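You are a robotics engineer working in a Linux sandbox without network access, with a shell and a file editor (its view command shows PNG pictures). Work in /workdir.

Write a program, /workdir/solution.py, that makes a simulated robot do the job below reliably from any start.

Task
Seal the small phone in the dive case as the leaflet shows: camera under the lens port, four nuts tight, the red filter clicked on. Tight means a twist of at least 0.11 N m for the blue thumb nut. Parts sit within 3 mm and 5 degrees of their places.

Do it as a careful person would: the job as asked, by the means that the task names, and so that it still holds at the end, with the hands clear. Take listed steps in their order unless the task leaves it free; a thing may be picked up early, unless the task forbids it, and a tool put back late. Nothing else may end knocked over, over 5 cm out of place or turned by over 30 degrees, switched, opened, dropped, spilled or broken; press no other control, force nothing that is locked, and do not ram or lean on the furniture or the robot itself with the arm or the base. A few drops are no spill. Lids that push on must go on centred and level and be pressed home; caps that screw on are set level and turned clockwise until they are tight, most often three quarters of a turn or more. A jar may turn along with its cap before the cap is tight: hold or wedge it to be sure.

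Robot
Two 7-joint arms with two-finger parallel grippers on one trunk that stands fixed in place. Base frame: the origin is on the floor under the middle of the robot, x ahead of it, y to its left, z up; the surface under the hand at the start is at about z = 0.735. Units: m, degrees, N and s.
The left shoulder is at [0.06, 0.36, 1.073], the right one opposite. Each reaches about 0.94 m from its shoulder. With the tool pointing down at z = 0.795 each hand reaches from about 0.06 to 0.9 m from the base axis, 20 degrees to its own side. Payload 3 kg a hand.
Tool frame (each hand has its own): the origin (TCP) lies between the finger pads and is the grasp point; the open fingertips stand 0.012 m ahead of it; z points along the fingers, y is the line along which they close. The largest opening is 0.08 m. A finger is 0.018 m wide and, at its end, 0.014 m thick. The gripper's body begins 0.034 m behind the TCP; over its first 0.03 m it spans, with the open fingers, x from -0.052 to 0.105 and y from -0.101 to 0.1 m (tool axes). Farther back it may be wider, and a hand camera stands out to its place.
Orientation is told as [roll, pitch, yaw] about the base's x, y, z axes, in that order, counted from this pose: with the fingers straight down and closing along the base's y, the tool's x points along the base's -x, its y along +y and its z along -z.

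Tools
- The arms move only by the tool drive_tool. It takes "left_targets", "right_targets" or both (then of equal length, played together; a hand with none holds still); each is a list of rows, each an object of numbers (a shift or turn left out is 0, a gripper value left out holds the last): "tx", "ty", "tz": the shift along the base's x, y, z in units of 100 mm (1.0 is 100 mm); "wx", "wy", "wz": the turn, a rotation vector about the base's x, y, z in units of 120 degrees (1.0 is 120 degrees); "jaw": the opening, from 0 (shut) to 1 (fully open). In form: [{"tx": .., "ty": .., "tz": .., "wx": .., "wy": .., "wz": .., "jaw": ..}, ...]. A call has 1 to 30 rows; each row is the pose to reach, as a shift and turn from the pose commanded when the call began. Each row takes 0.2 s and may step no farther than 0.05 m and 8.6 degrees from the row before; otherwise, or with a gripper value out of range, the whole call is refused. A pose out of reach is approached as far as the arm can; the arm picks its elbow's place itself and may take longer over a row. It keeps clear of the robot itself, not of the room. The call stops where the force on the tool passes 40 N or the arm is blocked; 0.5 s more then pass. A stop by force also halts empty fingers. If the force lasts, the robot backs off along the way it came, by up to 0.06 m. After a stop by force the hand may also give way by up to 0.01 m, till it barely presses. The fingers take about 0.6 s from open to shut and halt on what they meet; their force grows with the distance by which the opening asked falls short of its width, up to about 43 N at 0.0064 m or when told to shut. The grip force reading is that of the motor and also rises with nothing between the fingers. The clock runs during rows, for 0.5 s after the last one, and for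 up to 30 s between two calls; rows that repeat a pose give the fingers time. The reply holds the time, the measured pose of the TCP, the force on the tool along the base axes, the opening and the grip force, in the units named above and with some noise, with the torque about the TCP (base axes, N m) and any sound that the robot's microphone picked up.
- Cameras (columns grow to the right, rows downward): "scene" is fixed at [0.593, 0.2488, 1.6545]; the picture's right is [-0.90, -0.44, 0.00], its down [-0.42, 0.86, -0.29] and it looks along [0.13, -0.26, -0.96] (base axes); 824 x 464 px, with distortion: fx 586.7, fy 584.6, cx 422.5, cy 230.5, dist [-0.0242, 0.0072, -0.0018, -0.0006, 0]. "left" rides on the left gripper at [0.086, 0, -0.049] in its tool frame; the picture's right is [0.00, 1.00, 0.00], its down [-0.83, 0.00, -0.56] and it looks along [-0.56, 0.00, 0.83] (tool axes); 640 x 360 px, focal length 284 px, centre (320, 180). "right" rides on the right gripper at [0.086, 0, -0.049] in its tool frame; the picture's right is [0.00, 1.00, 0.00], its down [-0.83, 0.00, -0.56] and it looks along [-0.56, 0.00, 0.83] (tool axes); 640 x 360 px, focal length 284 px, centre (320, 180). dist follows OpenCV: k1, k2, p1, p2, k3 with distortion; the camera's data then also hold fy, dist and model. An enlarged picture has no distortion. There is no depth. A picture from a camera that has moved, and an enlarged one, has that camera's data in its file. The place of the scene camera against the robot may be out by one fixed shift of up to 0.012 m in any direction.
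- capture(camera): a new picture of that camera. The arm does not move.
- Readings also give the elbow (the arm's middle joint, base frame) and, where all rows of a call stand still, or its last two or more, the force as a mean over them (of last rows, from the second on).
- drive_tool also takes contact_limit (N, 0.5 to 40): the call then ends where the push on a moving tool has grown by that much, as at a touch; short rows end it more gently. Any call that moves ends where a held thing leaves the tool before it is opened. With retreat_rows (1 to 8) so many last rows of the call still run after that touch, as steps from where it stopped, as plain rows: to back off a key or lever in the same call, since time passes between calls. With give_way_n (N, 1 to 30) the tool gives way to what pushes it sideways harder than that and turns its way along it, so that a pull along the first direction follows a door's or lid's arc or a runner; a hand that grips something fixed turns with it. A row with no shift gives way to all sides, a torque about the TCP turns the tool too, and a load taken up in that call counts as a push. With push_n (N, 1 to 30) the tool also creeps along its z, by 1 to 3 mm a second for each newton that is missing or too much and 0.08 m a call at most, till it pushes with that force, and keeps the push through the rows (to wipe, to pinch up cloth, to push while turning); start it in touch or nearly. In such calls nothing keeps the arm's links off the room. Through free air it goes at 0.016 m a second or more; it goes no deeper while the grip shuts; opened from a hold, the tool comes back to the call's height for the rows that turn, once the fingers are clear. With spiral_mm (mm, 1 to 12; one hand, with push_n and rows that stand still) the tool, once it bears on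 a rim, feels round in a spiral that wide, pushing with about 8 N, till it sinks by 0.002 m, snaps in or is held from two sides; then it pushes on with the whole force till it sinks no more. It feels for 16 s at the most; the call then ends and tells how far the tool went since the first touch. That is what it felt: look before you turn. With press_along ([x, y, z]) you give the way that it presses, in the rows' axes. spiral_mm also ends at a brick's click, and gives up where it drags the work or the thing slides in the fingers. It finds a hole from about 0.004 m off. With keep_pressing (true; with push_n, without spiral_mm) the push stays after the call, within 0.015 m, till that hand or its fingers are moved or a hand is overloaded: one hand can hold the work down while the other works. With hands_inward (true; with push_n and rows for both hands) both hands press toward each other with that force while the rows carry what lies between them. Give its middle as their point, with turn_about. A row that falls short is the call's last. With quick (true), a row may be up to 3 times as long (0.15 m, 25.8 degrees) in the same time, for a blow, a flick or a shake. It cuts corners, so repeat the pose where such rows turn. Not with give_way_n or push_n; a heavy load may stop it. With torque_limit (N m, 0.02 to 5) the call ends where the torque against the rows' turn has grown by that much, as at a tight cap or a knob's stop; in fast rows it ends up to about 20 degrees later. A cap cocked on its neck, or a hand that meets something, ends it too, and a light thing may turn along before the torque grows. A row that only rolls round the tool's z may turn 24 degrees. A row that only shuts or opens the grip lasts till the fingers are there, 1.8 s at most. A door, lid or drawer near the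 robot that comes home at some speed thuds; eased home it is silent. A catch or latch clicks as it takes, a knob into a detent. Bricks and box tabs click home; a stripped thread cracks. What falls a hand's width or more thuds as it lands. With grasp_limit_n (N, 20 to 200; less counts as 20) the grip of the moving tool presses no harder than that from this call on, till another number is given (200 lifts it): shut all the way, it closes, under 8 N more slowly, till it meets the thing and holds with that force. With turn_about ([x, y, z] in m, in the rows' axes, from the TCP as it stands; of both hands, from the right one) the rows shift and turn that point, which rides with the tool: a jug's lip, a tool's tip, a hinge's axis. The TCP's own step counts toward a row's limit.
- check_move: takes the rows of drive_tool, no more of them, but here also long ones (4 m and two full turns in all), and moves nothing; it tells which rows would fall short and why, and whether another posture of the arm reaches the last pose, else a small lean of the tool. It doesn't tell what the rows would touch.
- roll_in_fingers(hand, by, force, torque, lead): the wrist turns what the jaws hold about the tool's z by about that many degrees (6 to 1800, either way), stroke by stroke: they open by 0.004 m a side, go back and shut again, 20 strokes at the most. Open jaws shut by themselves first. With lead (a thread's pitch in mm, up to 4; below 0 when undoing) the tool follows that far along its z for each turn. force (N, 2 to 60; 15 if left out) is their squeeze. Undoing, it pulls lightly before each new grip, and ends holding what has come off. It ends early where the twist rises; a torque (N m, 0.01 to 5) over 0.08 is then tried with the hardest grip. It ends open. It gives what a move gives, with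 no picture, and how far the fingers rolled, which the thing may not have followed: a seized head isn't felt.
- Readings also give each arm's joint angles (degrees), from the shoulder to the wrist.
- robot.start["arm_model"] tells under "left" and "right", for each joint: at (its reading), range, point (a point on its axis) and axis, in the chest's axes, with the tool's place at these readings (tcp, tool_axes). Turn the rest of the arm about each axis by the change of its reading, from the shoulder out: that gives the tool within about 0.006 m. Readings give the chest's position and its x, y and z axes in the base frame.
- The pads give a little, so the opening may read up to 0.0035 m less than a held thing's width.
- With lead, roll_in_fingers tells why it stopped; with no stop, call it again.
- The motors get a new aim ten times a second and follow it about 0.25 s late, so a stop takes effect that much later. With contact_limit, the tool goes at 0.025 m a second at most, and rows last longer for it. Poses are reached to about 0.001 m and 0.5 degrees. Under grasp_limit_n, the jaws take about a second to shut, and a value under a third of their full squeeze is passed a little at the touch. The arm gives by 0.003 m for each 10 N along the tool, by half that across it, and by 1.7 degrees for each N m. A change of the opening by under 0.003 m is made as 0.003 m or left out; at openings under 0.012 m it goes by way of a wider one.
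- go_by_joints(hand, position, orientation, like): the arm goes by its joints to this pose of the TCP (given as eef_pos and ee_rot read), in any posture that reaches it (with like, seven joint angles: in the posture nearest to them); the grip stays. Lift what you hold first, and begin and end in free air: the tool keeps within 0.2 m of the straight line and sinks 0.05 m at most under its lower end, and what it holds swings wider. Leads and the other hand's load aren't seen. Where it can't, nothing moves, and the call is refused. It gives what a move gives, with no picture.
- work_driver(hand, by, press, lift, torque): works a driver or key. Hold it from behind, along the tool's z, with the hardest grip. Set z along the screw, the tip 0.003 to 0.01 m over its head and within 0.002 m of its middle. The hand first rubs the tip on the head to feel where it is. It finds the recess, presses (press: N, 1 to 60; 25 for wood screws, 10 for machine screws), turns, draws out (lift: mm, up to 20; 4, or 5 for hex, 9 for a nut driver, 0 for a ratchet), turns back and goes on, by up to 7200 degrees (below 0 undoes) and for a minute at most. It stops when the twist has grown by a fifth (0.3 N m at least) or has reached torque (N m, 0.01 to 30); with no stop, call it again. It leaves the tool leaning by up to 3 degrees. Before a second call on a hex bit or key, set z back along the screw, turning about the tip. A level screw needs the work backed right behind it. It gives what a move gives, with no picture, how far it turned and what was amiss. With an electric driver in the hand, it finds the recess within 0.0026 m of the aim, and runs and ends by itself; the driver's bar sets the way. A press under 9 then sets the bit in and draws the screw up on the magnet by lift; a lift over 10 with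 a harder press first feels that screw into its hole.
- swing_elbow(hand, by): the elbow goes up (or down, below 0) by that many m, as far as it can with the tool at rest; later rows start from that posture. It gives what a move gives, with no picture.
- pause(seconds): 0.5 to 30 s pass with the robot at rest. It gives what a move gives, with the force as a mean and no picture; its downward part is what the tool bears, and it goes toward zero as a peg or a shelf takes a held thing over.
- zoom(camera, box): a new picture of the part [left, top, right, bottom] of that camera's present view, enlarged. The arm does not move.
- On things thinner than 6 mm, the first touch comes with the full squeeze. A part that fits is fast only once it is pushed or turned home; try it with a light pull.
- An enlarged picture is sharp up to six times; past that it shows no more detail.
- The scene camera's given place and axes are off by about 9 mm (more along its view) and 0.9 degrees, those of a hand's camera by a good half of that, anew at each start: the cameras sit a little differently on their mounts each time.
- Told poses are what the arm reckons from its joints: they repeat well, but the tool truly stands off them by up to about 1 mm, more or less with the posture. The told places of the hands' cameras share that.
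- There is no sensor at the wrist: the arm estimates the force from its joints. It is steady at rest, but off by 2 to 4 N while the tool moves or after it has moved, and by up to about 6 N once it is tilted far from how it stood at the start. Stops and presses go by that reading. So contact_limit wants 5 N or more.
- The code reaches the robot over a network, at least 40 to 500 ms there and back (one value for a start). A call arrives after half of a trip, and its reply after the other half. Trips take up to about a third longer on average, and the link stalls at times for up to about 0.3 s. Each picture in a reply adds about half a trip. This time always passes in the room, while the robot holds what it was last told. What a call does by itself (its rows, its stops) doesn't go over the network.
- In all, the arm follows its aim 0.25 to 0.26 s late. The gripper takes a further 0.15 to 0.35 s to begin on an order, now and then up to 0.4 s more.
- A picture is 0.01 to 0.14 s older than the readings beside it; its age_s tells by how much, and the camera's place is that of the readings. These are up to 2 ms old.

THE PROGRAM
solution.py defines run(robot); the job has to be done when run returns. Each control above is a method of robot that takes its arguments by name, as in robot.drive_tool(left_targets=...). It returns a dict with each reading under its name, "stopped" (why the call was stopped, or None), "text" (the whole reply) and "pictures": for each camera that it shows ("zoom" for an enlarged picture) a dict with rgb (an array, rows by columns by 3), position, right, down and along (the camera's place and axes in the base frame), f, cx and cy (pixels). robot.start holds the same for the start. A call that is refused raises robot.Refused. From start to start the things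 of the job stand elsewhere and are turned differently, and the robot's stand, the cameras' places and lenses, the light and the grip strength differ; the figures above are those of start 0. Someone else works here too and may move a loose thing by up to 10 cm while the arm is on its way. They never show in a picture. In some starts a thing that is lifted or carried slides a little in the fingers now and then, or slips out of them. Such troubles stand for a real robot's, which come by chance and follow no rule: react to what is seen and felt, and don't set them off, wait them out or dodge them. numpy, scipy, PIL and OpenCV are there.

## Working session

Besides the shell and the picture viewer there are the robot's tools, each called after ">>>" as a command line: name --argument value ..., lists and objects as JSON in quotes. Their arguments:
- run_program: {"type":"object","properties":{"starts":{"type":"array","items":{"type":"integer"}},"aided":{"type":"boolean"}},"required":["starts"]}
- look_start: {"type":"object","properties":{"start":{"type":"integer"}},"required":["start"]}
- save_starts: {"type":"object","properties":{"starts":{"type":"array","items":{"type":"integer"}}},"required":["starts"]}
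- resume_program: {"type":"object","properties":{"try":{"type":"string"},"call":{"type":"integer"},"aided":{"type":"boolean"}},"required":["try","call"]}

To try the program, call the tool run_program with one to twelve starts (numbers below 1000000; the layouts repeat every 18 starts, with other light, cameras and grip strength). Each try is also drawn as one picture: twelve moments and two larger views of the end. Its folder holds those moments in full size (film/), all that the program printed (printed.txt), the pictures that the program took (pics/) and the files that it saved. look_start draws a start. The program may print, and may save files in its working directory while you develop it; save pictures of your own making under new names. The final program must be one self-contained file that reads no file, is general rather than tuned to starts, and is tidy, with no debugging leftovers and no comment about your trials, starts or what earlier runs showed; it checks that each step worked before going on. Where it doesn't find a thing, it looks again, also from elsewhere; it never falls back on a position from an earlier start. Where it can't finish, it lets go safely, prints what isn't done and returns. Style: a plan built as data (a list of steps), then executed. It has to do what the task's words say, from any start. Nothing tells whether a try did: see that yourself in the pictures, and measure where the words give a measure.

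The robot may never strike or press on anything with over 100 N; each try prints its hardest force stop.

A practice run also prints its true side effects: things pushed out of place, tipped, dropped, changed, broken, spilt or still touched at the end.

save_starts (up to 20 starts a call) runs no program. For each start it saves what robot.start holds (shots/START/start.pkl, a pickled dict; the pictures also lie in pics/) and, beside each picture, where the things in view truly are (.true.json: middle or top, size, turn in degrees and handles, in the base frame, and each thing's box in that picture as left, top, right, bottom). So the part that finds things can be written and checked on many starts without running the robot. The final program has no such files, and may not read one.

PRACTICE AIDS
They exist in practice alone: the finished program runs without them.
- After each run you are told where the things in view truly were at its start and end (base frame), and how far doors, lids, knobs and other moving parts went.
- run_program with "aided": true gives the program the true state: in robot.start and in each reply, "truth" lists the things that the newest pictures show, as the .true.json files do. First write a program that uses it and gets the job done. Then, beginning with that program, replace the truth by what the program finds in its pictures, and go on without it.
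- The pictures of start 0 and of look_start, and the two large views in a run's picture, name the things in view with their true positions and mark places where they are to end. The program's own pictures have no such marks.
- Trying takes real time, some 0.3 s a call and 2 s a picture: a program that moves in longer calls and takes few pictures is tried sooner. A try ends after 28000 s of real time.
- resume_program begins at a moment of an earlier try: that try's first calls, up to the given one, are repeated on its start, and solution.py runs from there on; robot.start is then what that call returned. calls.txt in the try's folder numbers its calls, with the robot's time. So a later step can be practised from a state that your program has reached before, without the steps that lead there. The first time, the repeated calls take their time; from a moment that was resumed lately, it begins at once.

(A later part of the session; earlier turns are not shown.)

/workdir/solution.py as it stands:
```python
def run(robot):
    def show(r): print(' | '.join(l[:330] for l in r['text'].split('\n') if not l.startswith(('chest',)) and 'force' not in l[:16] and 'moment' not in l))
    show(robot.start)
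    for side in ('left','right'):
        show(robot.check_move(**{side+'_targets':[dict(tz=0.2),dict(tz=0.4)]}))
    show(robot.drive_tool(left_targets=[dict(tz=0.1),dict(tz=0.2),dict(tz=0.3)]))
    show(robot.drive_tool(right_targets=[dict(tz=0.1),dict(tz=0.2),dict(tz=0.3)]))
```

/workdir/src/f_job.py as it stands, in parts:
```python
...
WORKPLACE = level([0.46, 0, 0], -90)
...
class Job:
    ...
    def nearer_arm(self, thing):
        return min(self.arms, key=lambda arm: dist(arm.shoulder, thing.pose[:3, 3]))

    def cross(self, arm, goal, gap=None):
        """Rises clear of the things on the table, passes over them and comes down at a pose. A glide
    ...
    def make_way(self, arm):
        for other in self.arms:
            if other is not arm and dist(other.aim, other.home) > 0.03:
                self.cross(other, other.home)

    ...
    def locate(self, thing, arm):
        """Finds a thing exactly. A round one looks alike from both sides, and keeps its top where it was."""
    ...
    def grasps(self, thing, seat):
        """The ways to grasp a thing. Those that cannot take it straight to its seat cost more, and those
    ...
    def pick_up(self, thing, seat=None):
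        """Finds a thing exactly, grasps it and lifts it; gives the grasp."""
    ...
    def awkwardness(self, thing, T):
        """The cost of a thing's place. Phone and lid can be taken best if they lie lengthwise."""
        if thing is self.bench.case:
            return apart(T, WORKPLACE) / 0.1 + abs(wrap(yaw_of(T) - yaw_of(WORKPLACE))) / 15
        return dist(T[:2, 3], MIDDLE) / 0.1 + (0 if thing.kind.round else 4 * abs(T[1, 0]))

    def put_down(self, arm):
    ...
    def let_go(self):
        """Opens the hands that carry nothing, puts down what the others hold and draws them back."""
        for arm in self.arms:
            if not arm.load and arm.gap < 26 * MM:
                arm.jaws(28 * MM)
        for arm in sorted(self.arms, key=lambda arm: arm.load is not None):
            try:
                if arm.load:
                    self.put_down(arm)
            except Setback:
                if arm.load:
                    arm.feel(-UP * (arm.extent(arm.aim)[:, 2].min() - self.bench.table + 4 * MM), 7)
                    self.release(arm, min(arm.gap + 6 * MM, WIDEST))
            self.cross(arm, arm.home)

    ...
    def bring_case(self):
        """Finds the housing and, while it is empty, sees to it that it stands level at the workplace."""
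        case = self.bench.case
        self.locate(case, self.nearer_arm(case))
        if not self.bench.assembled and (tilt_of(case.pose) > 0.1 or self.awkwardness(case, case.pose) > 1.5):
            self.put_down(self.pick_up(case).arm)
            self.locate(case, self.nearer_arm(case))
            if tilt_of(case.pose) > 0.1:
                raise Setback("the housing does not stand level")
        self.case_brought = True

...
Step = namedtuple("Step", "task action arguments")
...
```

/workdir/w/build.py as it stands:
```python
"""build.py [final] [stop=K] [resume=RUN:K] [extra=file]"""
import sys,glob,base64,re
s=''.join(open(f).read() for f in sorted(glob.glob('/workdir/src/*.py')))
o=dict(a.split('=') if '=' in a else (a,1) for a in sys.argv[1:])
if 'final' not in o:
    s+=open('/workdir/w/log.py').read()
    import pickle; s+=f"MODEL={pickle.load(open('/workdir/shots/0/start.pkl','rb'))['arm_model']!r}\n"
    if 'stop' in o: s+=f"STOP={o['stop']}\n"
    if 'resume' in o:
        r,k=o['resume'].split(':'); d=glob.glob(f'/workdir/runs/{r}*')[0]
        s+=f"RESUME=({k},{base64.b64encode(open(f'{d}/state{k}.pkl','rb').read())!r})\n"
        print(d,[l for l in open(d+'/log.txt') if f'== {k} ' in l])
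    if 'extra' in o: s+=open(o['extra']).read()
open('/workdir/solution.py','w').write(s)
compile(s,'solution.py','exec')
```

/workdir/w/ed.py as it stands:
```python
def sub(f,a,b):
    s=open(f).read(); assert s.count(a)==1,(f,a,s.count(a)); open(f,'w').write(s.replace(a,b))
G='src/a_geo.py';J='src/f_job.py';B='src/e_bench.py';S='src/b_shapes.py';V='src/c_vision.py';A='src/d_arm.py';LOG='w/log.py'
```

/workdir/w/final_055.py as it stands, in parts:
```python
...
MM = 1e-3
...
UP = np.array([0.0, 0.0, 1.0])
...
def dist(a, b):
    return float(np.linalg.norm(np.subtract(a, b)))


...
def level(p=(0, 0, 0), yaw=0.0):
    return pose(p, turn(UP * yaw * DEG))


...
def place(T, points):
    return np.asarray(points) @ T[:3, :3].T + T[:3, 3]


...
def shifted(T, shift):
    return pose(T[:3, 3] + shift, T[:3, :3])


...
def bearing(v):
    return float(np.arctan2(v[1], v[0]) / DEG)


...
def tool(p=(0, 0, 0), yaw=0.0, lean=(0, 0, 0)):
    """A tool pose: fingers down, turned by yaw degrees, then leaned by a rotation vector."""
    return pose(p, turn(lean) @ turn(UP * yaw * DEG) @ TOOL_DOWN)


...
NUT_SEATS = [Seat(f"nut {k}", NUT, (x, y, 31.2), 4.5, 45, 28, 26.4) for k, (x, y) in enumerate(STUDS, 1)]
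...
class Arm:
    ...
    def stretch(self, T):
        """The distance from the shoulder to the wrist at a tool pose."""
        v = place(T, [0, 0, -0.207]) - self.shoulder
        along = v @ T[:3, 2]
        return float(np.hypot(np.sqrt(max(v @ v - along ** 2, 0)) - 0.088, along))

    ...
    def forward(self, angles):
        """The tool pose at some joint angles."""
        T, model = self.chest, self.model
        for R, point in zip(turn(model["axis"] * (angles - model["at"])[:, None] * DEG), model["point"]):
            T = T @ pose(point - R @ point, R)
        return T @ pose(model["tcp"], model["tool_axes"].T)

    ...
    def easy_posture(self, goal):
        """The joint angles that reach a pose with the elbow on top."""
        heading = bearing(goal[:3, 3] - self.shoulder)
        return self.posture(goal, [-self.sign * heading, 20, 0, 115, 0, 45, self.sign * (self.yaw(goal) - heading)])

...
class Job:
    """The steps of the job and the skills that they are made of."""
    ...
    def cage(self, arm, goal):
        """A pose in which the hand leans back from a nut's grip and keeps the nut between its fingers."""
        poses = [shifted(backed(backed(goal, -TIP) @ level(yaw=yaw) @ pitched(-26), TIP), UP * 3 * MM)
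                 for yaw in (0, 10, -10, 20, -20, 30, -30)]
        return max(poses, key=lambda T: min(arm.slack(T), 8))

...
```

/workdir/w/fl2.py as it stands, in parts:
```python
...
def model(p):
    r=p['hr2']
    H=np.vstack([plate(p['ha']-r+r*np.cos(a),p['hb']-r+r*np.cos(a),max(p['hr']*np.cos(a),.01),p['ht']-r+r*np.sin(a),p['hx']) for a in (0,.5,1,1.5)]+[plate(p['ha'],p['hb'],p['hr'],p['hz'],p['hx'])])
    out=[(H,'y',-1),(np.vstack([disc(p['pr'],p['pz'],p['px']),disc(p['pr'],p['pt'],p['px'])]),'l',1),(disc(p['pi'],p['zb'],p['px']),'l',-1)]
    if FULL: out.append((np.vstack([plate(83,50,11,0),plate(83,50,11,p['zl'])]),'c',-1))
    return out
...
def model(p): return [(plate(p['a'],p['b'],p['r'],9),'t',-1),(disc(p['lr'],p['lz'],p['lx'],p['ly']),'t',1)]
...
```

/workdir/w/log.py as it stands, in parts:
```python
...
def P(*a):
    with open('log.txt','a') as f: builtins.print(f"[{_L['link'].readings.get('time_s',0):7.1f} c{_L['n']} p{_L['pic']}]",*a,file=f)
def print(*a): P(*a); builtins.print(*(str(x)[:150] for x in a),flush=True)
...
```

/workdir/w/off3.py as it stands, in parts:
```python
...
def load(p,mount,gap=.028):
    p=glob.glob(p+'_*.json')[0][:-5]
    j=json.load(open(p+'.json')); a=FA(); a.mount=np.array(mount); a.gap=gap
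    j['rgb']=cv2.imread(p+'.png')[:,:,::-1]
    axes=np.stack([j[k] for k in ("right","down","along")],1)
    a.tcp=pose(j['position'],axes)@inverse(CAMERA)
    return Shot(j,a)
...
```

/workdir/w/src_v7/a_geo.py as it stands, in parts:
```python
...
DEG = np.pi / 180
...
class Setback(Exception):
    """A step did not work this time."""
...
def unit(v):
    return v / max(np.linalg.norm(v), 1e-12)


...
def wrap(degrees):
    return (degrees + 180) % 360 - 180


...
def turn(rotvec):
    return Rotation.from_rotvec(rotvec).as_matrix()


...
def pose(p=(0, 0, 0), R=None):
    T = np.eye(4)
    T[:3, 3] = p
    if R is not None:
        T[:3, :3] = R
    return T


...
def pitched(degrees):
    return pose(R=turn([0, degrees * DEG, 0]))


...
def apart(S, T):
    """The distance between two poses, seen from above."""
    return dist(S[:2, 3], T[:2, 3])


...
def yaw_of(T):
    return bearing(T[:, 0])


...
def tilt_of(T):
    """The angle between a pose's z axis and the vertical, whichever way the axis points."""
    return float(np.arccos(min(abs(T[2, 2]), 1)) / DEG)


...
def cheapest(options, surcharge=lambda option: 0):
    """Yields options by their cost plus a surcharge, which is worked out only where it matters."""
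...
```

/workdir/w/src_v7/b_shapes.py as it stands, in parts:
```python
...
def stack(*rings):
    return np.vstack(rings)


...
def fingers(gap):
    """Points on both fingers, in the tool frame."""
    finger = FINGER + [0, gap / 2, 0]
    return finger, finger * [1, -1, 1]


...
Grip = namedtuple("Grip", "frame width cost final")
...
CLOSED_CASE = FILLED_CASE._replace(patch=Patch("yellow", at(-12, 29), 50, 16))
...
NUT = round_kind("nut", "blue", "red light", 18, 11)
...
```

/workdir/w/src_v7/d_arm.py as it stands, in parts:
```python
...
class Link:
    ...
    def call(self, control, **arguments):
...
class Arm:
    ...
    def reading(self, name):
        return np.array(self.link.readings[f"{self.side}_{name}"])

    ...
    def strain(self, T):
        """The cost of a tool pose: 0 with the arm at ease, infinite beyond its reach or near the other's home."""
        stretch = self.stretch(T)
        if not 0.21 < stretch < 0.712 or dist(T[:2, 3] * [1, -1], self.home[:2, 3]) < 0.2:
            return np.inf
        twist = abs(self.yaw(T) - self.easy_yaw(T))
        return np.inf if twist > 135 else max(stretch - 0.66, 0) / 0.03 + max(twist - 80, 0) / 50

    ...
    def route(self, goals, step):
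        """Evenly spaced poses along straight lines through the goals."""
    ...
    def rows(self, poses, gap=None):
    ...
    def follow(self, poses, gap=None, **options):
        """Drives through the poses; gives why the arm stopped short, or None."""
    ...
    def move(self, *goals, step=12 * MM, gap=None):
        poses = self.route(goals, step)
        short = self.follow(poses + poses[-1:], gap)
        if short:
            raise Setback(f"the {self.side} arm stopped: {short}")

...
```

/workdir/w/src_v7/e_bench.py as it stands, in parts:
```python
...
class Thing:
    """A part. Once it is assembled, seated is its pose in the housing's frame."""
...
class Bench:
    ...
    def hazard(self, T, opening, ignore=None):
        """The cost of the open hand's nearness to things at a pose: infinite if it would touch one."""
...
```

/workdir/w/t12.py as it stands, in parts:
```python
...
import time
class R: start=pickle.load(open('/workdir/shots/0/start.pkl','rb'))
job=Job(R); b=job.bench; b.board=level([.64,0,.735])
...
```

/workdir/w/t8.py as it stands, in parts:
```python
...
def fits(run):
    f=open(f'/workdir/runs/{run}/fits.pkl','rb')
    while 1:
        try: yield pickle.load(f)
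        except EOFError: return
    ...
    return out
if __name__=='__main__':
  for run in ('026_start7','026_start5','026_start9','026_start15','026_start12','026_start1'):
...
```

View /workdir/w/v.png

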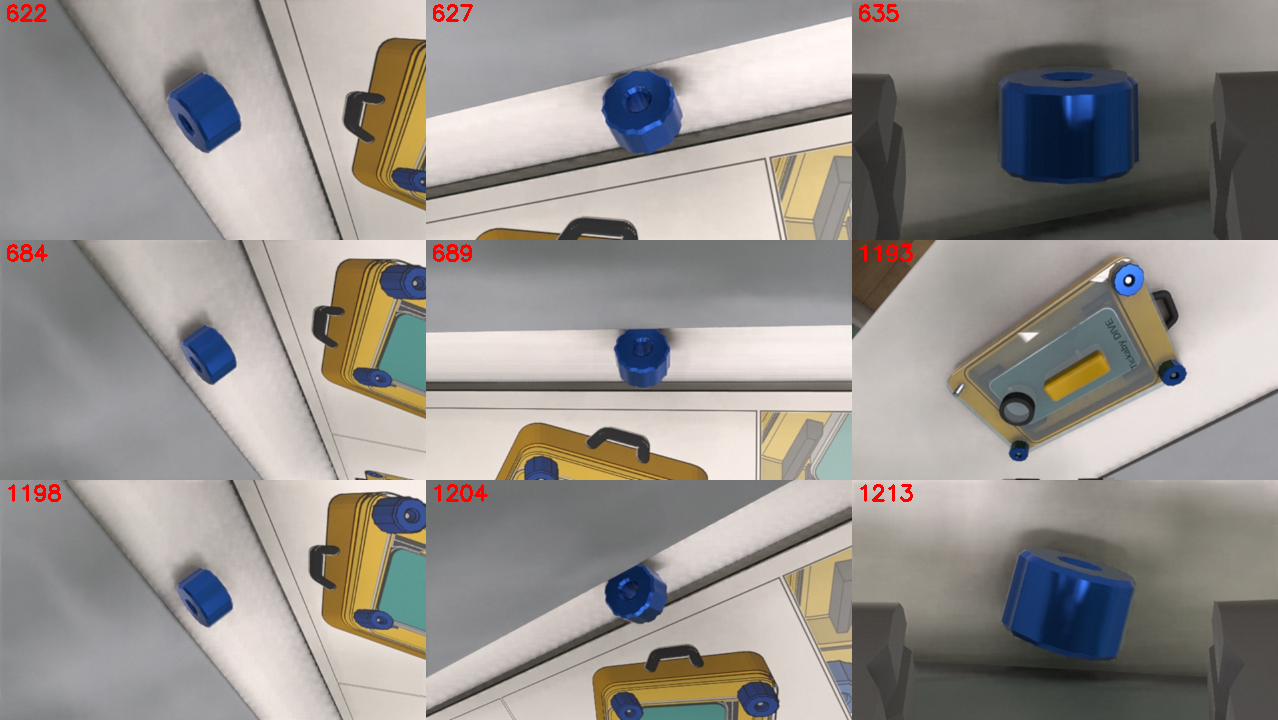

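```bash
cd /workdir && cp w/final_055.py solution.py && cat > w/t20.py <<'E'
import pickle,glob
exec(''.join(open(f).read() for f in sorted(glob.glob('/workdir/src/*.py'))))
np.set_printoptions(suppress=True,linewidth=200,precision=1)
class R:
    start=pickle.load(open('/workdir/shots/0/start.pkl','rb'))
job=Job(R)
if __name__=='__main__':
  print(job.arms[0].model['range'].T)
  for x in (0.34,0.376,0.41,0.46,0.52,0.58):
    row=[]
    for y in (-0.1,-0.05,0,0.05,0.1):
        C=level([x,y,0.735],-93); worst=(99,)
        for pair in (NUT_SEATS[:2],NUT_SEATS[2:]):
            ps=sorted([place(C,np.array(s.place)*MM+[0,0,0.005]) for s in pair],key=lambda p:-p[1])
            yaws=bearing(ps[0]-ps[1])+np.array([180,0])
            for arm,p,yaw in zip(job.arms,ps,yaws):
                g=tool(p,yaw); c=job.cage(arm,g)
                for n,T in (('g',g),('c',c),('u',shifted(c,UP*0.04))):
                    q=arm.easy_posture(T); s=abs(arm.model['range'].T-q).min(0)
                    worst=min(worst,(round(s.min(),1),arm.side[0],n,int(s.argmin())+1,round(arm.stretch(T),2),round(dist(arm.forward(q),T)*1e3)))
        row.append(str(worst).replace('np.float64','').replace("'",''))
    print(x,*row)
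E
python w/t20.py
```

```text
[[-164.  -99. -164.    6. -164.  -33. -209.]
 [ 164.   99.  164.  174.  164.  179.  119.]]
0.34 ((4.1), r, g, 4, 0.24, 0) ((9.5), r, g, 4, 0.27, 0) ((15.8), r, g, 4, 0.3, 0) ((10.0), l, g, 4, 0.27, 0) ((5.4), l, g, 4, 0.24, 0)
0.376 ((8.8), r, g, 4, 0.26, 0) ((13.9), r, g, 4, 0.29, 0) ((19.9), r, g, 4, 0.32, 0) ((8.4), r, c, 6, 0.31, 0) ((9.5), l, g, 4, 0.27, 0)
0.41 ((10.2), l, c, 6, 0.36, 0) ((11.2), l, c, 6, 0.33, 0) ((24.1), r, g, 4, 0.35, 0) ((12.5), r, c, 6, 0.33, 0) ((8.5), r, c, 6, 0.36, 0)
0.46 ((15.5), l, c, 6, 0.39, 0) ((12.8), l, c, 6, 0.36, 0) ((10.9), l, c, 6, 0.33, 0) ((9.9), r, c, 6, 0.35, 0) ((13.2), r, c, 6, 0.39, 0)
0.52 ((22.2), l, c, 6, 0.43, 0) ((14.3), r, c, 6, 0.35, 0) ((15.1), r, c, 6, 0.37, 0) ((16.9), r, c, 6, 0.4, 0) ((19.4), r, c, 6, 0.43, 0)
0.58 ((22.9), r, c, 6, 0.38, 0) ((22.3), r, c, 6, 0.4, 0) ((22.6), r, c, 6, 0.42, 0) ((23.8), r, c, 6, 0.44, 0) ((25.8), r, c, 6, 0.47, 0)
```

```bash
cd /workdir && cat > solution.py <<'E'
def run(robot):
    def show(r): print(' | '.join(l[:330] for l in r['text'].split('\n') if not l.startswith(('chest',)) and 'force' not in l[:16] and 'moment' not in l))
    show(robot.start)
E
```

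```text
(no output)
```

>>> resume_program --try "055_start66" --call 870 --aided true

```text
start 66: the program ran to its end; ended at 1556 s after 0 calls; force stops 0; side effects: none; picture: runs/057_start66/film.png
truly, at the start (base frame, m): dive housing middle [0.553, 0.008, 0.756], turned 55.0 degrees; small teal phone middle [0.544, 0.221, 0.745], turned -174.0 degrees; clear housing lid middle [0.63, -0.189, 0.75], turned -173.0 degrees; blue thumb nut middle [0.705, 0.013, 0.746], turned 20.0 degrees; blue thumb nut middle [0.642, 0.201, 0.746], turned -121.0 degrees; blue thumb nut middle [0.774, 0.275, 0.743], turned -4.0 degrees; blue thumb nut middle [0.778, 0.03, 0.74], turned 172.0 degrees; red lens filter middle [0.67, 0.258, 0.747], turned -15.0 degrees; dive case board middle [0.629, 0.01, 0.738], turned -93.0 degrees
truly, at the end (base frame, m): dive housing middle [0.376, 0.104, 0.75], turned 177.0 degrees; small teal phone middle [0.375, 0.096, 0.743], turned 177.0 degrees; clear housing lid middle [0.376, 0.097, 0.76], turned 177.0 degrees; blue thumb nut middle [0.409, 0.021, 0.761], turned 6.0 degrees; blue thumb nut middle [0.342, 0.172, 0.761], turned -83.0 degrees; blue thumb nut middle [0.417, 0.167, 0.761], turned -155.0 degrees; blue thumb nut middle [0.333, 0.026, 0.761], turned -74.0 degrees; red lens filter middle [0.67, 0.258, 0.747], turned -15.0 degrees; dive case board middle [0.629, 0.01, 0.738], turned -93.0 degrees
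time_s: 1556.0 | left_eef_pos: [0.3396, 0.1763, 0.8199] | left_ee_rot: [-0.1, -26.2, -65.8] | left_finger_gap: 0.0273 | left_joint angles: [33.2, 3.5, 5.3, 160.1, 121.5, 13.5, -147.2] | left_elbow: [0.1411, 0.298, 1.3832] | right_eef_pos: [0.4109, 0.0168, 0.7729] | right_ee_rot: [-0.1, -26.0, 114.0] | right_finger_gap: 0.0276 | right_joint angles: [23.8, 29.9, 21.5, 132.4, 52.7, 17.7, -122.4] | right_elbow: [0.253, -0.2421, 1.309]
```

```bash
cd /workdir && cat > solution.py <<'E'
def run(robot):
    def show(r): print(' | '.join(l[:330] for l in r['text'].split('\n') if not l.startswith(('chest','right_')) and 'force' not in l[:16] and 'moment' not in l))
    show(robot.swing_elbow(hand='left',by=0.3))
    show(robot.drive_tool(left_targets=[dict(tz=0.1),dict(tz=0.2),dict(tz=0.3),dict(tz=0.4)]))
    show(robot.swing_elbow(hand='left',by=0.3))
    show(robot.swing_elbow(hand='right',by=0.3))
E
```

```text
(no output)
```

>>> resume_program --try "055_start66" --call 876 --aided true

```text
start 66: the program ran to its end; ended at 1571 s after 4 calls; force stops 0; side effects: none; picture: runs/058_start66/film.png
truly, at the start (base frame, m): dive housing middle [0.553, 0.008, 0.756], turned 55.0 degrees; small teal phone middle [0.544, 0.221, 0.745], turned -174.0 degrees; clear housing lid middle [0.63, -0.189, 0.75], turned -173.0 degrees; blue thumb nut middle [0.705, 0.013, 0.746], turned 20.0 degrees; blue thumb nut middle [0.642, 0.201, 0.746], turned -121.0 degrees; blue thumb nut middle [0.774, 0.275, 0.743], turned -4.0 degrees; blue thumb nut middle [0.778, 0.03, 0.74], turned 172.0 degrees; red lens filter middle [0.67, 0.258, 0.747], turned -15.0 degrees; dive case board middle [0.629, 0.01, 0.738], turned -93.0 degrees
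truly, at the end (base frame, m): dive housing middle [0.376, 0.104, 0.75], turned 177.0 degrees; small teal phone middle [0.375, 0.096, 0.743], turned 177.0 degrees; clear housing lid middle [0.376, 0.097, 0.76], turned 177.0 degrees; blue thumb nut middle [0.409, 0.021, 0.761], turned 6.0 degrees; blue thumb nut middle [0.342, 0.172, 0.761], turned -83.0 degrees; blue thumb nut middle [0.417, 0.167, 0.761], turned -155.0 degrees; blue thumb nut middle [0.333, 0.026, 0.761], turned -74.0 degrees; red lens filter middle [0.67, 0.258, 0.747], turned -15.0 degrees; dive case board middle [0.629, 0.01, 0.738], turned -93.0 degrees
time_s: 1568.6 | left_eef_pos: [0.3416, 0.1715, 0.7718] | left_ee_rot: [0.1, 0.0, -66.0] | left_finger_gap: 0.0273 | left_joint angles: [137.2, 86.0, -72.3, 156.7, 104.7, 79.3, -86.1] | left_elbow: [-0.1189, 0.087, 1.0702] | left hand out of reach, approached as far as the arm can: row 1
time_s: 1569.4 | left_eef_pos: [0.3416, 0.1715, 0.7718] | left_ee_rot: [0.1, 0.0, -66.0] | left_finger_gap: 0.0273 | left_joint angles: [137.2, 86.0, -72.3, 156.7, 104.7, 79.3, -86.1] | left_elbow: [-0.1189, 0.087, 1.0702] | left hand out of reach, approached as far as the arm can: row 1 (row 1: the arm would meet the robot's body; short by 0.01 m and 0.0 degrees) | left joints allow a turn about the tool's z of: [0.0, 0.0]
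time_s: 1570.2 | left_eef_pos: [0.3416, 0.1715, 0.7718] | left_ee_rot: [0.1, 0.0, -66.0] | left_finger_gap: 0.0273 | left_joint angles: [137.2, 86.0, -72.3, 156.7, 104.7, 79.3, -86.1] | left_elbow: [-0.1189, 0.087, 1.0702] | left hand out of reach, approached as far as the arm can: row 1
time_s: 1571.1 | left_eef_pos: [0.3416, 0.1715, 0.7718] | left_ee_rot: [0.1, 0.0, -66.0] | left_finger_gap: 0.0273 | left_joint angles: [137.2, 86.0, -72.3, 156.7, 104.7, 79.3, -86.1] | left_elbow: [-0.1189, 0.087, 1.0702] | right hand out of reach, approached as far as the arm can: row 1
```

```bash
cd /workdir && cat > solution.py <<'E'
def run(robot):
    def show(r): print(' | '.join(l[:200] for l in r['text'].split('\n') if not l.startswith(('chest','right_','left_finger')) and 'force' not in l[:16] and 'moment' not in l))
    for d in (dict(tx=.05),dict(tx=-.05),dict(ty=.05),dict(ty=-.05),dict(wy=.03),dict(wy=-.03),dict(wx=.03),dict(wx=-.03),dict(wz=.06),dict(wz=-.06)):
        print(d,robot.check_move(left_targets=[d])['text'][:100])
    r=robot.start
    for dz in (0.02,0.04):
        p=list(r['left_eef_pos']); p[2]+=dz
        try:
            r=robot.go_by_joints(hand='left',position=p,orientation=list(r['left_ee_rot']),like=list(r['left_joint angles'])); show(r)
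        except robot.Refused as e: print(e)
E
```

```text
(no output)
```

>>> resume_program --try "055_start66" --call 876 --aided true

```text
start 66: the program ran to its end; ended at 1568 s after 12 calls; force stops 0; side effects: none; picture: runs/059_start66/film.png
truly, at the start (base frame, m): dive housing middle [0.553, 0.008, 0.756], turned 55.0 degrees; small teal phone middle [0.544, 0.221, 0.745], turned -174.0 degrees; clear housing lid middle [0.63, -0.189, 0.75], turned -173.0 degrees; blue thumb nut middle [0.705, 0.013, 0.746], turned 20.0 degrees; blue thumb nut middle [0.642, 0.201, 0.746], turned -121.0 degrees; blue thumb nut middle [0.774, 0.275, 0.743], turned -4.0 degrees; blue thumb nut middle [0.778, 0.03, 0.74], turned 172.0 degrees; red lens filter middle [0.67, 0.258, 0.747], turned -15.0 degrees; dive case board middle [0.629, 0.01, 0.738], turned -93.0 degrees
truly, at the end (base frame, m): dive housing middle [0.376, 0.104, 0.75], turned 177.0 degrees; small teal phone middle [0.375, 0.096, 0.743], turned 177.0 degrees; clear housing lid middle [0.376, 0.097, 0.76], turned 177.0 degrees; blue thumb nut middle [0.409, 0.021, 0.761], turned 6.0 degrees; blue thumb nut middle [0.342, 0.172, 0.761], turned -83.0 degrees; blue thumb nut middle [0.417, 0.167, 0.761], turned -155.0 degrees; blue thumb nut middle [0.333, 0.026, 0.761], turned -74.0 degrees; red lens filter middle [0.67, 0.258, 0.747], turned -15.0 degrees; dive case board middle [0.629, 0.01, 0.738], turned -93.0 degrees
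{'tx': 0.05} left hand would fall short: row 1 (row 1: the arm would meet the robot's body; short by 0.005 m and 
{'tx': -0.05} every row is in reach
{'ty': 0.05} every row is in reach
{'ty': -0.05} every row is in reach
{'wy': 0.03} left hand would fall short: row 1 (row 1: the arm would meet the other arm; short by 0.0 m and 4.0 d
{'wy': -0.03} left hand would fall short: row 1 (row 1: the arm would meet the robot's body; short by 0.0 m and 4.
{'wx': 0.03} every row is in reach
{'wx': -0.03} left hand would fall short: row 1 (row 1: the arm would meet the robot's body; short by 0.0 m and 4.
{'wz': 0.06} every row is in reach
{'wz': -0.06} left hand would fall short: row 1 (row 1: the arm would meet the robot's body; short by 0.0 m and 5.
it found no way there; nothing moved
it found no way there; nothing moved
```

```bash
cd /workdir && cat > solution.py <<'E'
def run(robot):
    def show(r): print(' | '.join(l[:200] for l in r['text'].split('\n') if not l.startswith(('chest','right_','left_finger')) and 'force' not in l[:16] and 'moment' not in l))
    robot.drive_tool(right_targets=[dict(tz=0.1*k) for k in range(1,8)])
    r=robot.go_by_joints(hand='right',position=[0.42,-0.36,1.0],orientation=[0,0,0])
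    show(robot.drive_tool(left_targets=[dict(tz=0.1),dict(tz=0.2),dict(tz=0.3),dict(tz=0.4)]))
    show(robot.swing_elbow(hand='left',by=0.3))
    for k in range(3):
        show(robot.drive_tool(left_targets=[dict(wz=0.05),dict(wz=0.1),dict(wz=0.15),dict(wz=0.2)]))
        show(robot.drive_tool(left_targets=[dict(tz=0.1),dict(tz=0.2)]))
E
```

```text
(no output)
```

>>> resume_program --try "055_start66" --call 876 --aided true

```text
start 66: the program ran to its end; ended at 1584 s after 10 calls; force stops 0; side effects: none; picture: runs/060_start66/film.png
truly, at the start (base frame, m): dive housing middle [0.553, 0.008, 0.756], turned 55.0 degrees; small teal phone middle [0.544, 0.221, 0.745], turned -174.0 degrees; clear housing lid middle [0.63, -0.189, 0.75], turned -173.0 degrees; blue thumb nut middle [0.705, 0.013, 0.746], turned 20.0 degrees; blue thumb nut middle [0.642, 0.201, 0.746], turned -121.0 degrees; blue thumb nut middle [0.774, 0.275, 0.743], turned -4.0 degrees; blue thumb nut middle [0.778, 0.03, 0.74], turned 172.0 degrees; red lens filter middle [0.67, 0.258, 0.747], turned -15.0 degrees; dive case board middle [0.629, 0.01, 0.738], turned -93.0 degrees
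truly, at the end (base frame, m): dive housing middle [0.376, 0.104, 0.75], turned 177.0 degrees; small teal phone middle [0.375, 0.096, 0.743], turned 177.0 degrees; clear housing lid middle [0.376, 0.097, 0.76], turned 177.0 degrees; blue thumb nut middle [0.409, 0.021, 0.761], turned 6.0 degrees; blue thumb nut middle [0.342, 0.172, 0.761], turned -83.0 degrees; blue thumb nut middle [0.417, 0.167, 0.761], turned -155.0 degrees; blue thumb nut middle [0.333, 0.026, 0.761], turned -74.0 degrees; red lens filter middle [0.67, 0.258, 0.747], turned -15.0 degrees; dive case board middle [0.629, 0.01, 0.738], turned -93.0 degrees
time_s: 1574.0 | left_eef_pos: [0.3416, 0.1719, 0.8123] | left_ee_rot: [0.1, 0.0, -66.0] | left_joint angles: [138.3, 81.3, -79.8, 158.5, 96.3, 78.1, -86.1] | left_elbow: [-0.121, 0.09, 1.1058] | left joints allow a turn about the tool's z of: [100.0, -200.0]
time_s: 1576.7 | left_eef_pos: [0.3416, 0.172, 0.8114] | left_ee_rot: [0.1, 0.1, -66.0] | left_joint angles: [89.9, 6.9, -48.9, 165.2, 26.6, 11.4, -50.9] | left_elbow: [0.122, 0.2681, 1.3799] | left hand out of reach, approached as far as the arm can: row 1
time_s: 1578.1 | left_eef_pos: [0.3416, 0.172, 0.8114] | left_ee_rot: [0.1, 0.0, -41.9] | left_joint angles: [94.0, 7.7, -52.0, 164.9, 30.4, 11.9, -29.5] | left_elbow: [0.1178, 0.263, 1.3788] | left joints allow a turn about the tool's z of: [190.0, -180.0]
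time_s: 1579.1 | left_eef_pos: [0.3412, 0.1718, 0.8314] | left_ee_rot: [0.2, 0.0, -42.0] | left_joint angles: [108.1, -4.1, -78.8, 166.5, -16.7, 14.9, 3.5] | left_elbow: [0.1391, 0.3411, 1.3891] | left joints allow a turn about the tool's z of: [250.0, -120.0]
time_s: 1580.5 | left_eef_pos: [0.3415, 0.1719, 0.8313] | left_ee_rot: [0.1, 0.0, -17.9] | left_joint angles: [103.1, -3.0, -72.6, 166.7, -12.1, 14.6, 24.4] | left_elbow: [0.1349, 0.3339, 1.3899] | left joints allow a turn about the tool's z of: [270.0, -100.0]
time_s: 1581.6 | left_eef_pos: [0.3418, 0.1719, 0.8517] | left_ee_rot: [0.1, -0.1, -18.0] | left_joint angles: [91.9, -11.8, -66.2, 165.8, -30.7, 21.8, 37.0] | left_elbow: [0.1362, 0.3901, 1.389] | left joints allow a turn about the tool's z of: [270.0, -90.0]
time_s: 1583.0 | left_eef_pos: [0.3419, 0.1717, 0.8517] | left_ee_rot: [0.2, -0.1, 6.1] | left_joint angles: [87.0, -10.1, -60.0, 166.1, -25.8, 20.9, 57.7] | left_elbow: [0.1311, 0.3789, 1.3909] | left joints allow a turn about the tool's z of: [300.0, -70.0]
time_s: 1584.1 | left_eef_pos: [0.3409, 0.1715, 0.8715] | left_ee_rot: [0.2, -0.1, 5.8] | left_joint angles: [81.5, -16.2, -55.5, 165.9, -31.0, 26.9, 61.2] | left_elbow: [0.121, 0.4131, 1.389] | left joints allow a turn about the tool's z of: [300.0, -70.0]
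```

```bash
cd /workdir && python - <<'E'
exec(open('w/ed.py').read())
sub(J,'''            return apart(T, WORKPLACE) / 0.1 + abs(wrap(yaw_of(T) - yaw_of(WORKPLACE))) / 15
''','''            off = (T - WORKPLACE)[:2, 3] / [0.1, 0.035]
            return np.hypot(*off) + abs(wrap(yaw_of(T) - yaw_of(WORKPLACE))) / 15
''')
sub(J,'''        if not self.bench.assembled and (tilt_of(case.pose) > 0.1 or self.awkwardness(case, case.pose) > 1.5):
            self.put_down(self.pick_up(case).arm)
            self.locate(case, self.nearer_arm(case))
            if tilt_of(case.pose) > 0.1:
                raise Setback("the housing does not stand level")
''','''        for _ in range(0 if self.bench.assembled else 3):
            if tilt_of(case.pose) > 0.1 or self.awkwardness(case, case.pose) > 1.5:
                self.put_down(self.pick_up(case).arm)
                self.locate(case, self.nearer_arm(case))
        if tilt_of(case.pose) > 0.1 and not self.bench.assembled:
            raise Setback("the housing does not stand level")
''')
sub(J,'''        """Opens the hands that carry nothing, puts down what the others hold and draws them back."""
''','''        """Opens the hands that carry nothing, puts down what the others hold and draws them back. The
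        arms take turns at going first, as one may be in the other's way."""
''')
sub(J,'''        for arm in sorted(self.arms, key=lambda arm: arm.load is not None):
''','''        for arm in sorted(self.arms[::(-1) ** self.attempt], key=lambda arm: arm.load is not None):
''')
E
cat > w/x10.py <<'E'
def _exp(job):
    arm=job.arms[0]; job.make_way(arm)
    for lean,yaw in ((45,-20),(45,160),(37.5,180),(52.5,0)):
        def at_stretch(s):
            lo,hi=0.5,1.0
            for _ in range(30):
                r=(lo+hi)/2
                p=arm.shoulder*[1,1,0]+np.array([np.cos(-20*DEG),np.sin(-20*DEG),0])*r+UP*0.0
                p=arm.shoulder*[1,1,0]+np.array([np.cos(-38*DEG),np.sin(-38*DEG),0])*r+UP*0.775
                T=tool(p,yaw-18)@pitched(0); ax=unit(np.cross(UP,arm.shoulder-p)); T=tool(p,yaw-18,ax*lean*DEG)
                if arm.stretch(T)>s: hi=r
                else: lo=r
            return T
        T0=at_stretch(0.68)
        try:
            job.cross(arm,shifted(T0,UP*0.02)); arm.move(T0)
        except Setback as e: P('no',lean,yaw,e); continue
        for s in (0.70,0.708,0.712,0.714,0.716,0.718,0.719,0.721):
            T=at_stretch(s); t=arm.link.readings['time_s']
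            c=arm.link.call("check_move", **arm.rows([T]))["text"][:60]
            e=dist(arm.forward(arm.easy_posture(T)),T)*1e3
            short=arm.follow(arm.route([T],1.5*MM),contact_limit=8)
            P(lean,yaw,s,show(T),f'ik {e:.1f}',c,'|',str(short)[:50],'err',((arm.tcp-T)[:3,3]*1e3).round(1),arm.reading('joint angles'),arm.reading('ft_force'),round(arm.link.readings['time_s']-t,1))
        arm.move(T0)
PLAN=[PLAN[0],Step('exp',_exp,())]
ATTEMPTS=1
E
python w/build.py extra=w/x10.py
```

```text
(no output)
```

>>> run_program --starts '[73]' --aided true

```text
start 73: the program ran to its end; ended at 119 s after 114 calls; force stops 0; side effects: dive board is still touched; picture: runs/061_start73/film.png
truly, at the start (base frame, m): dive housing middle [0.749, -0.045, 0.756], turned -89.0 degrees; small teal phone middle [0.764, 0.064, 0.745], turned -75.0 degrees; clear housing lid middle [0.755, -0.267, 0.75], turned -167.0 degrees; blue thumb nut middle [0.691, 0.165, 0.746], turned -104.0 degrees; blue thumb nut middle [0.803, 0.214, 0.746], turned -12.0 degrees; blue thumb nut middle [0.61, 0.018, 0.746], turned 9.0 degrees; blue thumb nut middle [0.888, 0.057, 0.743], turned 82.0 degrees; red lens filter middle [0.642, 0.218, 0.746], turned -156.0 degrees; dive case board middle [0.741, -0.046, 0.738], turned -89.0 degrees
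truly, at the end (base frame, m): dive housing middle [0.745, -0.045, 0.756], turned -90.0 degrees; small teal phone middle [0.761, 0.064, 0.745], turned -76.0 degrees; clear housing lid middle [0.749, -0.267, 0.75], turned -167.0 degrees; blue thumb nut middle [0.69, 0.166, 0.746], turned -105.0 degrees; blue thumb nut middle [0.802, 0.214, 0.746], turned -13.0 degrees; blue thumb nut middle [0.607, 0.02, 0.746], turned 8.0 degrees; blue thumb nut middle [0.888, 0.057, 0.743], turned 82.0 degrees; red lens filter middle [0.641, 0.22, 0.746], turned -157.0 degrees; dive case board middle [0.738, -0.045, 0.738], turned -90.0 degrees; dive case leaflet middle [1.012, -0.018, 0.868], turned -89.0 degrees
Done: the phone is sealed in, four nuts are tight and the filter is clicked on.
```

```bash
cd /workdir && cut -c1-260 runs/061_start73/log.txt | sed 's/^\[[^]]*\]//' | tail -n +4
```

```text
 == 1 exp  (real 14 s, table 735.0)
 45 -20 0.7 [ 749.5 -179.   775. ] yaw 142.0 tilt 45.0 ik 0.0 every row is in reach | None err [0.3 0.2 0.6] [37.5 78.5  0.4 53.5 -3.1  3.   2.5] [ 1.6  0.1 -0.4] 3.8
 45 -20 0.708 [ 756.1 -184.1  775. ] yaw 142.0 tilt 45.0 ik 0.0 every row is in reach | None err [ 0.2 -0.4  0.1] [37.4 81.9  0.7 47.  -3.   6.2  2.2] [ 1.5 -1.3  0.3] 1.9
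 45 -20 0.712 [ 759.4 -186.7  775. ] yaw 142.0 tilt 45.0 ik 0.0 every row is in reach | None err [-0.2  0.1  0. ] [37.4 83.7  0.8 43.4 -3.   7.9  2.1] [ 2.8 -1.   0.6] 1.2
 45 -20 0.714 [ 761. -188.  775.] yaw 142.0 tilt 45.0 ik 0.0 every row is in reach | None err [-0.   0.1  0.3] [37.4 85.1  0.9 40.9 -3.   9.1  1.9] [ 1.7 -1.1  1.8] 1.1
 45 -20 0.716 [ 762.7 -189.3  775. ] yaw 142.0 tilt 45.0 ik 0.0 every row is in reach | None err [ 0.5 -0.5 -0.3] [37.4 87.3  1.1 36.7 -2.9 11.2  1.7] [ 2.4 -1.3  0. ] 1.1
 45 -20 0.718 [ 764.3 -190.6  775. ] yaw 142.0 tilt 45.0 ik 0.0 every row is in reach | None err [0.2 0.3 0.3] [37.5 88.8  1.2 33.9 -2.8 12.4  1.6] [ 0.8 -1.2  0.6] 1.1
 45 -20 0.719 [ 765.2 -191.2  775. ] yaw 142.0 tilt 45.0 ik 0.1 every row is in reach | None err [ 0.4 -0.4  0.8] [37.5 91.4  1.3 28.9 -2.6 14.7  1.3] [ 2.  -0.3  0.3] 0.8
 45 -20 0.721 [ 766.8 -192.5  775. ] yaw 142.0 tilt 45.0 ik 1.7 every row is in reach | None err [-1.4  1.1  0.5] [37.6 94.   1.2 24.2 -2.4 16.9  1.1] [ 0.  -0.1 -0.4] 1.3
 45 160 0.7 [ 749.5 -179.   775. ] yaw -38.0 tilt 45.0 ik 0.0 every row is in reach | None err [0.  0.3 0.1] [  37.4   78.4    0.9   53.6   -1.6    3.  -179.3] [ 1.3 -0.5  0.4] 3.7
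 45 160 0.708 [ 756.1 -184.1  775. ] yaw -38.0 tilt 45.0 ik 0.0 every row is in reach | None err [0.  0.4 0.1] [  37.3   81.6    1.1   47.5   -1.8    6.  -179.3] [ 0.6  0.2 -0.2] 1.9
 45 160 0.712 [ 759.4 -186.7  775. ] yaw -38.0 tilt 45.0 ik 0.0 every row is in reach | None err [0.3 0.2 0. ] [  37.3   84.     1.3   42.9   -1.8    8.2 -179.4] [ 0.8 -0.5 -1.2] 1.2
 45 160 0.714 [ 761. -188.  775.] yaw -38.0 tilt 45.0 ik 0.0 every row is in reach | None err [-0.3  0.3  0.2] [  37.3   84.8    1.3   41.3   -1.8    8.9 -179.4] [ 0.4 -1.  -0.7] 1.1
 45 160 0.716 [ 762.7 -189.3  775. ] yaw -38.0 tilt 45.0 ik 0.0 every row is in reach | None err [-0.1 -0.2  0.3] [  37.4   86.6    1.4   37.8   -1.9   10.6 -179.4] [ 0.6 -0.5 -0.4] 1.1
 45 160 0.718 [ 764.3 -190.6  775. ] yaw -38.0 tilt 45.0 ik 0.0 every row is in reach | None err [ 0.1 -0.1 -0.3] [  37.4   88.9    1.5   33.7   -1.8   12.5 -179.6] [ 1.1  0.1 -0.3] 1.1
 45 160 0.719 [ 765.2 -191.2  775. ] yaw -38.0 tilt 45.0 ik 0.1 every row is in reach | None err [ 0.  -0.4 -0.2] [  37.5   91.7    1.6   28.5   -1.8   15.  -179.7] [ 0.4  0.  -0.8] 0.9
 45 160 0.721 [ 766.8 -192.5  775. ] yaw -38.0 tilt 45.0 ik 1.8 every row is in reach | None err [-1.4  0.8  1.5] [  37.5   94.     1.6   24.1   -1.7   17.  -179.8] [ 0.6  0.9 -1.7] 1.2
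 37.5 180 0.7 [ 745.7 -176.   775. ] yaw -13.4 tilt 37.5 ik 0.0 every row is in reach | None err [-0.4 -0.  -0.2] [  38.3   76.2   -0.4   53.6    1.5   12.7 -160.9] [ 1.  -0.6 -0.6] 3.5
 37.5 180 0.708 [ 752.2 -181.1  775. ] yaw -13.4 tilt 37.5 ik 0.0 every row is in reach | None err [ 0.1  0.6 -0.1] [  38.2   79.4   -0.4   47.5    1.3   15.7 -160.8] [ 3.3 -0.3  0.6] 1.9
 37.5 180 0.712 [ 755.5 -183.6  775. ] yaw -13.4 tilt 37.5 ik 0.0 every row is in reach | None err [-0.2  0.5 -0.2] [  38.2   81.4   -0.4   43.6    1.2   17.5 -160.6] [2.6 0.1 0.8] 1.2
 37.5 180 0.714 [ 757.1 -184.9  775. ] yaw -13.4 tilt 37.5 ik 0.0 every row is in reach | None err [ 0.5 -0.1  0.1] [  38.2   83.1   -0.4   40.4    1.1   19.  -160.6] [1.3 0.5 0.8] 1.1
 37.5 180 0.716 [ 758.7 -186.2  775. ] yaw -13.4 tilt 37.5 ik 0.0 every row is in reach | None err [-0.3  0.7  0.1] [  38.2   84.    -0.4   38.7    1.1   19.8 -160.6] [1.7 0.6 1.1] 1.1
 37.5 180 0.718 [ 760.4 -187.5  775. ] yaw -13.4 tilt 37.5 ik 0.0 every row is in reach | None err [-0.4  0.2  0. ] [  38.2   86.2   -0.4   34.7    1.    21.7 -160.4] [1.4 0.5 0.7] 1.1
 37.5 180 0.719 [ 761.2 -188.1  775. ] yaw -13.4 tilt 37.5 ik 0.1 every row is in reach | None err [-0.2  0.1  0.1] [  38.2   88.4   -0.4   30.5    0.9   23.7 -160.4] [ 1.  -0.2 -0.2] 0.8
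 37.5 180 0.721 [ 762.8 -189.4  775. ] yaw -13.4 tilt 37.5 ik 2.3 every row is in reach | None err [-1.5  1.2  0.4] [  38.2   89.1   -0.5   29.3    1.    24.2 -160.4] [ 0.8 -0.7 -0.3] 1.3
 52.5 0 0.7 [ 749.1 -178.7  775. ] yaw 172.9 tilt 52.5 ik 0.0 every row is in reach | stopped in row 4 (left hand): the force on the too err [-14.6  12.3   7.8] [37.6 73.5  2.1 65.5  6.7 -9.  12.4] [1.9 0.7 0.5] 1.4
 52.5 0 0.708 [ 755.8 -183.9  775. ] yaw 172.9 tilt 52.5 ik 0.0 every row is in reach | stopped in row 9 (left hand): the force on the too err [-15.7  12.1   6.4] [38.  75.5  1.6 61.5  6.6 -7.  12.6] [ 2.6 -0.7  0.4] 2.4
 52.5 0 0.712 [ 759.2 -186.6  775. ] yaw 172.9 tilt 52.5 ik 0.0 every row is in reach | stopped in row 3 (left hand): the force on the too err [-19.2  15.1   7.4] [38.  75.5  1.6 61.7  6.6 -7.9 12.6] [ 2.  -0.4  5.9] 1.3
 52.5 0 0.714 [ 760.9 -187.9  775. ] yaw 172.9 tilt 52.5 ik 0.0 every row is in reach | stopped in row 2 (left hand): the force on the too err [-20.8  16.8   7.3] [37.7 75.5  2.  61.8  6.5 -7.9 12.5] [0.2 0.2 5.3] 1.1
 52.5 0 0.716 [ 762.5 -189.2  775. ] yaw 172.9 tilt 52.5 ik 0.0 every row is in reach | stopped in row 3 (left hand): the force on the too err [-22.6  17.6   7.1] [37.9 75.5  1.6 61.7  6.6 -7.7 12.6] [ 0.7 -1.6  4.9] 1.3
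 52.5 0 0.718 [ 764.2 -190.5  775. ] yaw 172.9 tilt 52.5 ik 0.0 every row is in reach | stopped in row 3 (left hand): the force on the too err [-24.   18.9   6.8] [37.9 75.5  1.6 61.7  6.6 -7.3 12.6] [1.9 0.  0.5] 1.3
 52.5 0 0.719 [ 765.1 -191.1  775. ] yaw 172.9 tilt 52.5 ik 0.1 every row is in reach | stopped in row 4 (left hand): the force on the too err [-22.9  18.1   6.6] [37.9 76.1  1.6 60.3  6.6 -6.5 12.7] [ 3.4 -1.   2.8] 1.4
 52.5 0 0.721 [ 766.7 -192.4  775. ] yaw 172.9 tilt 52.5 ik 1.7 every row is in reach | stopped in row 4 (left hand): the force on the too err [-22.   17.9   6.5] [37.8 77.   1.7 58.7  6.5 -5.8 12.6] [ 3.7 -0.2  2.8] 1.6
 Done: the phone is sealed in, four nuts are tight and the filter is clicked on.
 end real 51 s
```

```bash
cd /workdir && grep -h -E "fit nut q .* \[8[89][0-9]" runs/0[2-5]*_start{1,19,37}/log.txt | cut -c1-140 | tail -12; grep -l -E "fit nut q .* \[8[89][0-9]" runs/*/log.txt; python - <<'E'
import pickle,glob,numpy as np
np.set_printoptions(suppress=True,precision=3)
for f in glob.glob('/workdir/runs/03[56]*/fits.pkl'):
    with open(f,'rb') as h:
        try:
            while True:
                r=pickle.load(h); T=r[4][0]
                if T[0,3]>0.875 and T[1,3]<0.1 and r[0]=='find_part': print(f,r[1],T[:3,3],T[:3,2],r[4][1])
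        except EOFError: pass
E
```

```text
[ 1022.8 c485 p130]   fit nut q 0.96 [888.5  56.9 743.6] yaw -90.6 tilt 89.7 | d [ 0.5  1.3 -3. ] 
[ 1032.8 c493 p131]   fit nut q 0.74 [888.4  56.5 745. ] yaw 87.4 tilt 89.7 | d [-0.1 -0.4  1.4] 
[ 1189.2 c658 p178]   fit nut q 0.88 [888.2  58.2 744.8] yaw 83.2 tilt 89.8 | d [ 1.6  1.8 -1.7] 
[ 1200.5 c667 p179]   fit nut q 0.72 [888.1  57.8 745. ] yaw 83.3 tilt 89.8 | d [-0.  -0.4  0.2] 
runs/033_start16/log.txt
runs/035_start19/log.txt
runs/035_start34/log.txt
runs/036_start37/log.txt
/workdir/runs/036_start37/fits.pkl 658 [0.888 0.058 0.745] [-0.992  0.128  0.004] 0.875
/workdir/runs/035_start19/fits.pkl 485 [0.888 0.057 0.744] [-0.992  0.125 -0.005] 0.9615384615384616
```

```bash
cd /workdir && python - <<'E'
exec(open('w/ed.py').read())
sub(A,'0.21 < stretch < 0.712','0.21 < stretch < 0.718')
E
cat > w/t21.py <<'E'
import time
__name__='x'; exec(open('/workdir/w/t20.py').read())
b=job.bench; b.board=level([0.741,-0.046,0.735],1); b.case=Thing(CLOSED_CASE,level([0.46,0,0.735],-90))
b.assembled={}
base=NUT
rim=base.grips[:24]
sweep=[Grip(g.frame@pose([0,y*MM,0]),g.width+2*abs(y)*MM,6.0,False) for g in rim for y in (20,-20)]
obl=[Grip(level(yaw=s)@pose(R=turn([r*DEG,0,0]))@tool(),20.5*MM,6.0,False) for s in range(0,360,15) for r in (45,-45)]
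def best(T,grips):
    t=Thing(base._replace(grips=grips),T); b.loose=[t]
    g=next(cheapest(list(job.grasps(t,NUT_SEATS[0])),lambda g:b.hazard(g.pose,g.opening)),None)
    if g is None: return '      -      '
    low=place(g.pose,stack(*fingers(g.width)))[:,2].min()
    return f'{g.cost:4.1f} L{tilt_of(g.pose):2.0f} b{(T[2,3]-low)*1e3:4.1f} o{g.opening*1e3:2.0f}'
for name,grips in (('base',base.grips),('sweep',base.grips+sweep),('obl',base.grips+obl)):
    print(name); t=time.time()
    for y in (0.057,0.031,0.0):
        row=[best(level([0.888,y,0.7438],a)@pitched(90),grips) for a in (-7,23,45,-50,70)]+[best(level([0.888,y,0.7405]),grips)]
        print(y,*row,sep=' | ')
    print((time.time()-t)/18)
E
python w/t21.py
```

```text
base
0.057 | 15.3 L38 b 3.5 o30 | 16.4 L40 b 6.4 o30 |       -       | 21.0 L33 b 0.2 o30 | 14.6 L45 b 3.5 o23 |  8.8 L45 b 3.5 o30
0.031 | 19.8 L47 b 3.1 o30 |       -       |       -       |       -       |       -       | 12.1 L45 b 3.5 o30
0.0 |       -       |       -       |       -       |       -       |       -       |       -      
0.8146457142300076
sweep
0.057 | 15.3 L38 b 3.5 o30 | 16.4 L40 b 6.4 o30 |       -       | 21.0 L33 b 0.2 o30 | 14.6 L45 b 3.5 o23 |  8.8 L45 b 3.5 o30
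0.031 | 19.8 L47 b 3.1 o30 |       -       |       -       |       -       |       -       | 12.1 L45 b 3.5 o30
0.0 |       -       |       -       |       -       |       -       |       -       |       -      
1.3079459534751043
obl
0.057 | 15.3 L38 b 3.5 o30 | 16.4 L40 b 6.4 o30 | 21.8 L45 b 3.5 o32 | 21.8 L45 b 3.5 o32 | 14.6 L45 b 3.5 o23 |  8.8 L45 b 3.5 o30
0.031 | 19.8 L47 b 3.1 o30 |       -       |       -       |       -       |       -       | 12.1 L45 b 3.5 o30
0.0 |       -       |       -       |       -       |       -       |       -       |       -      
1.3464112414254084
```

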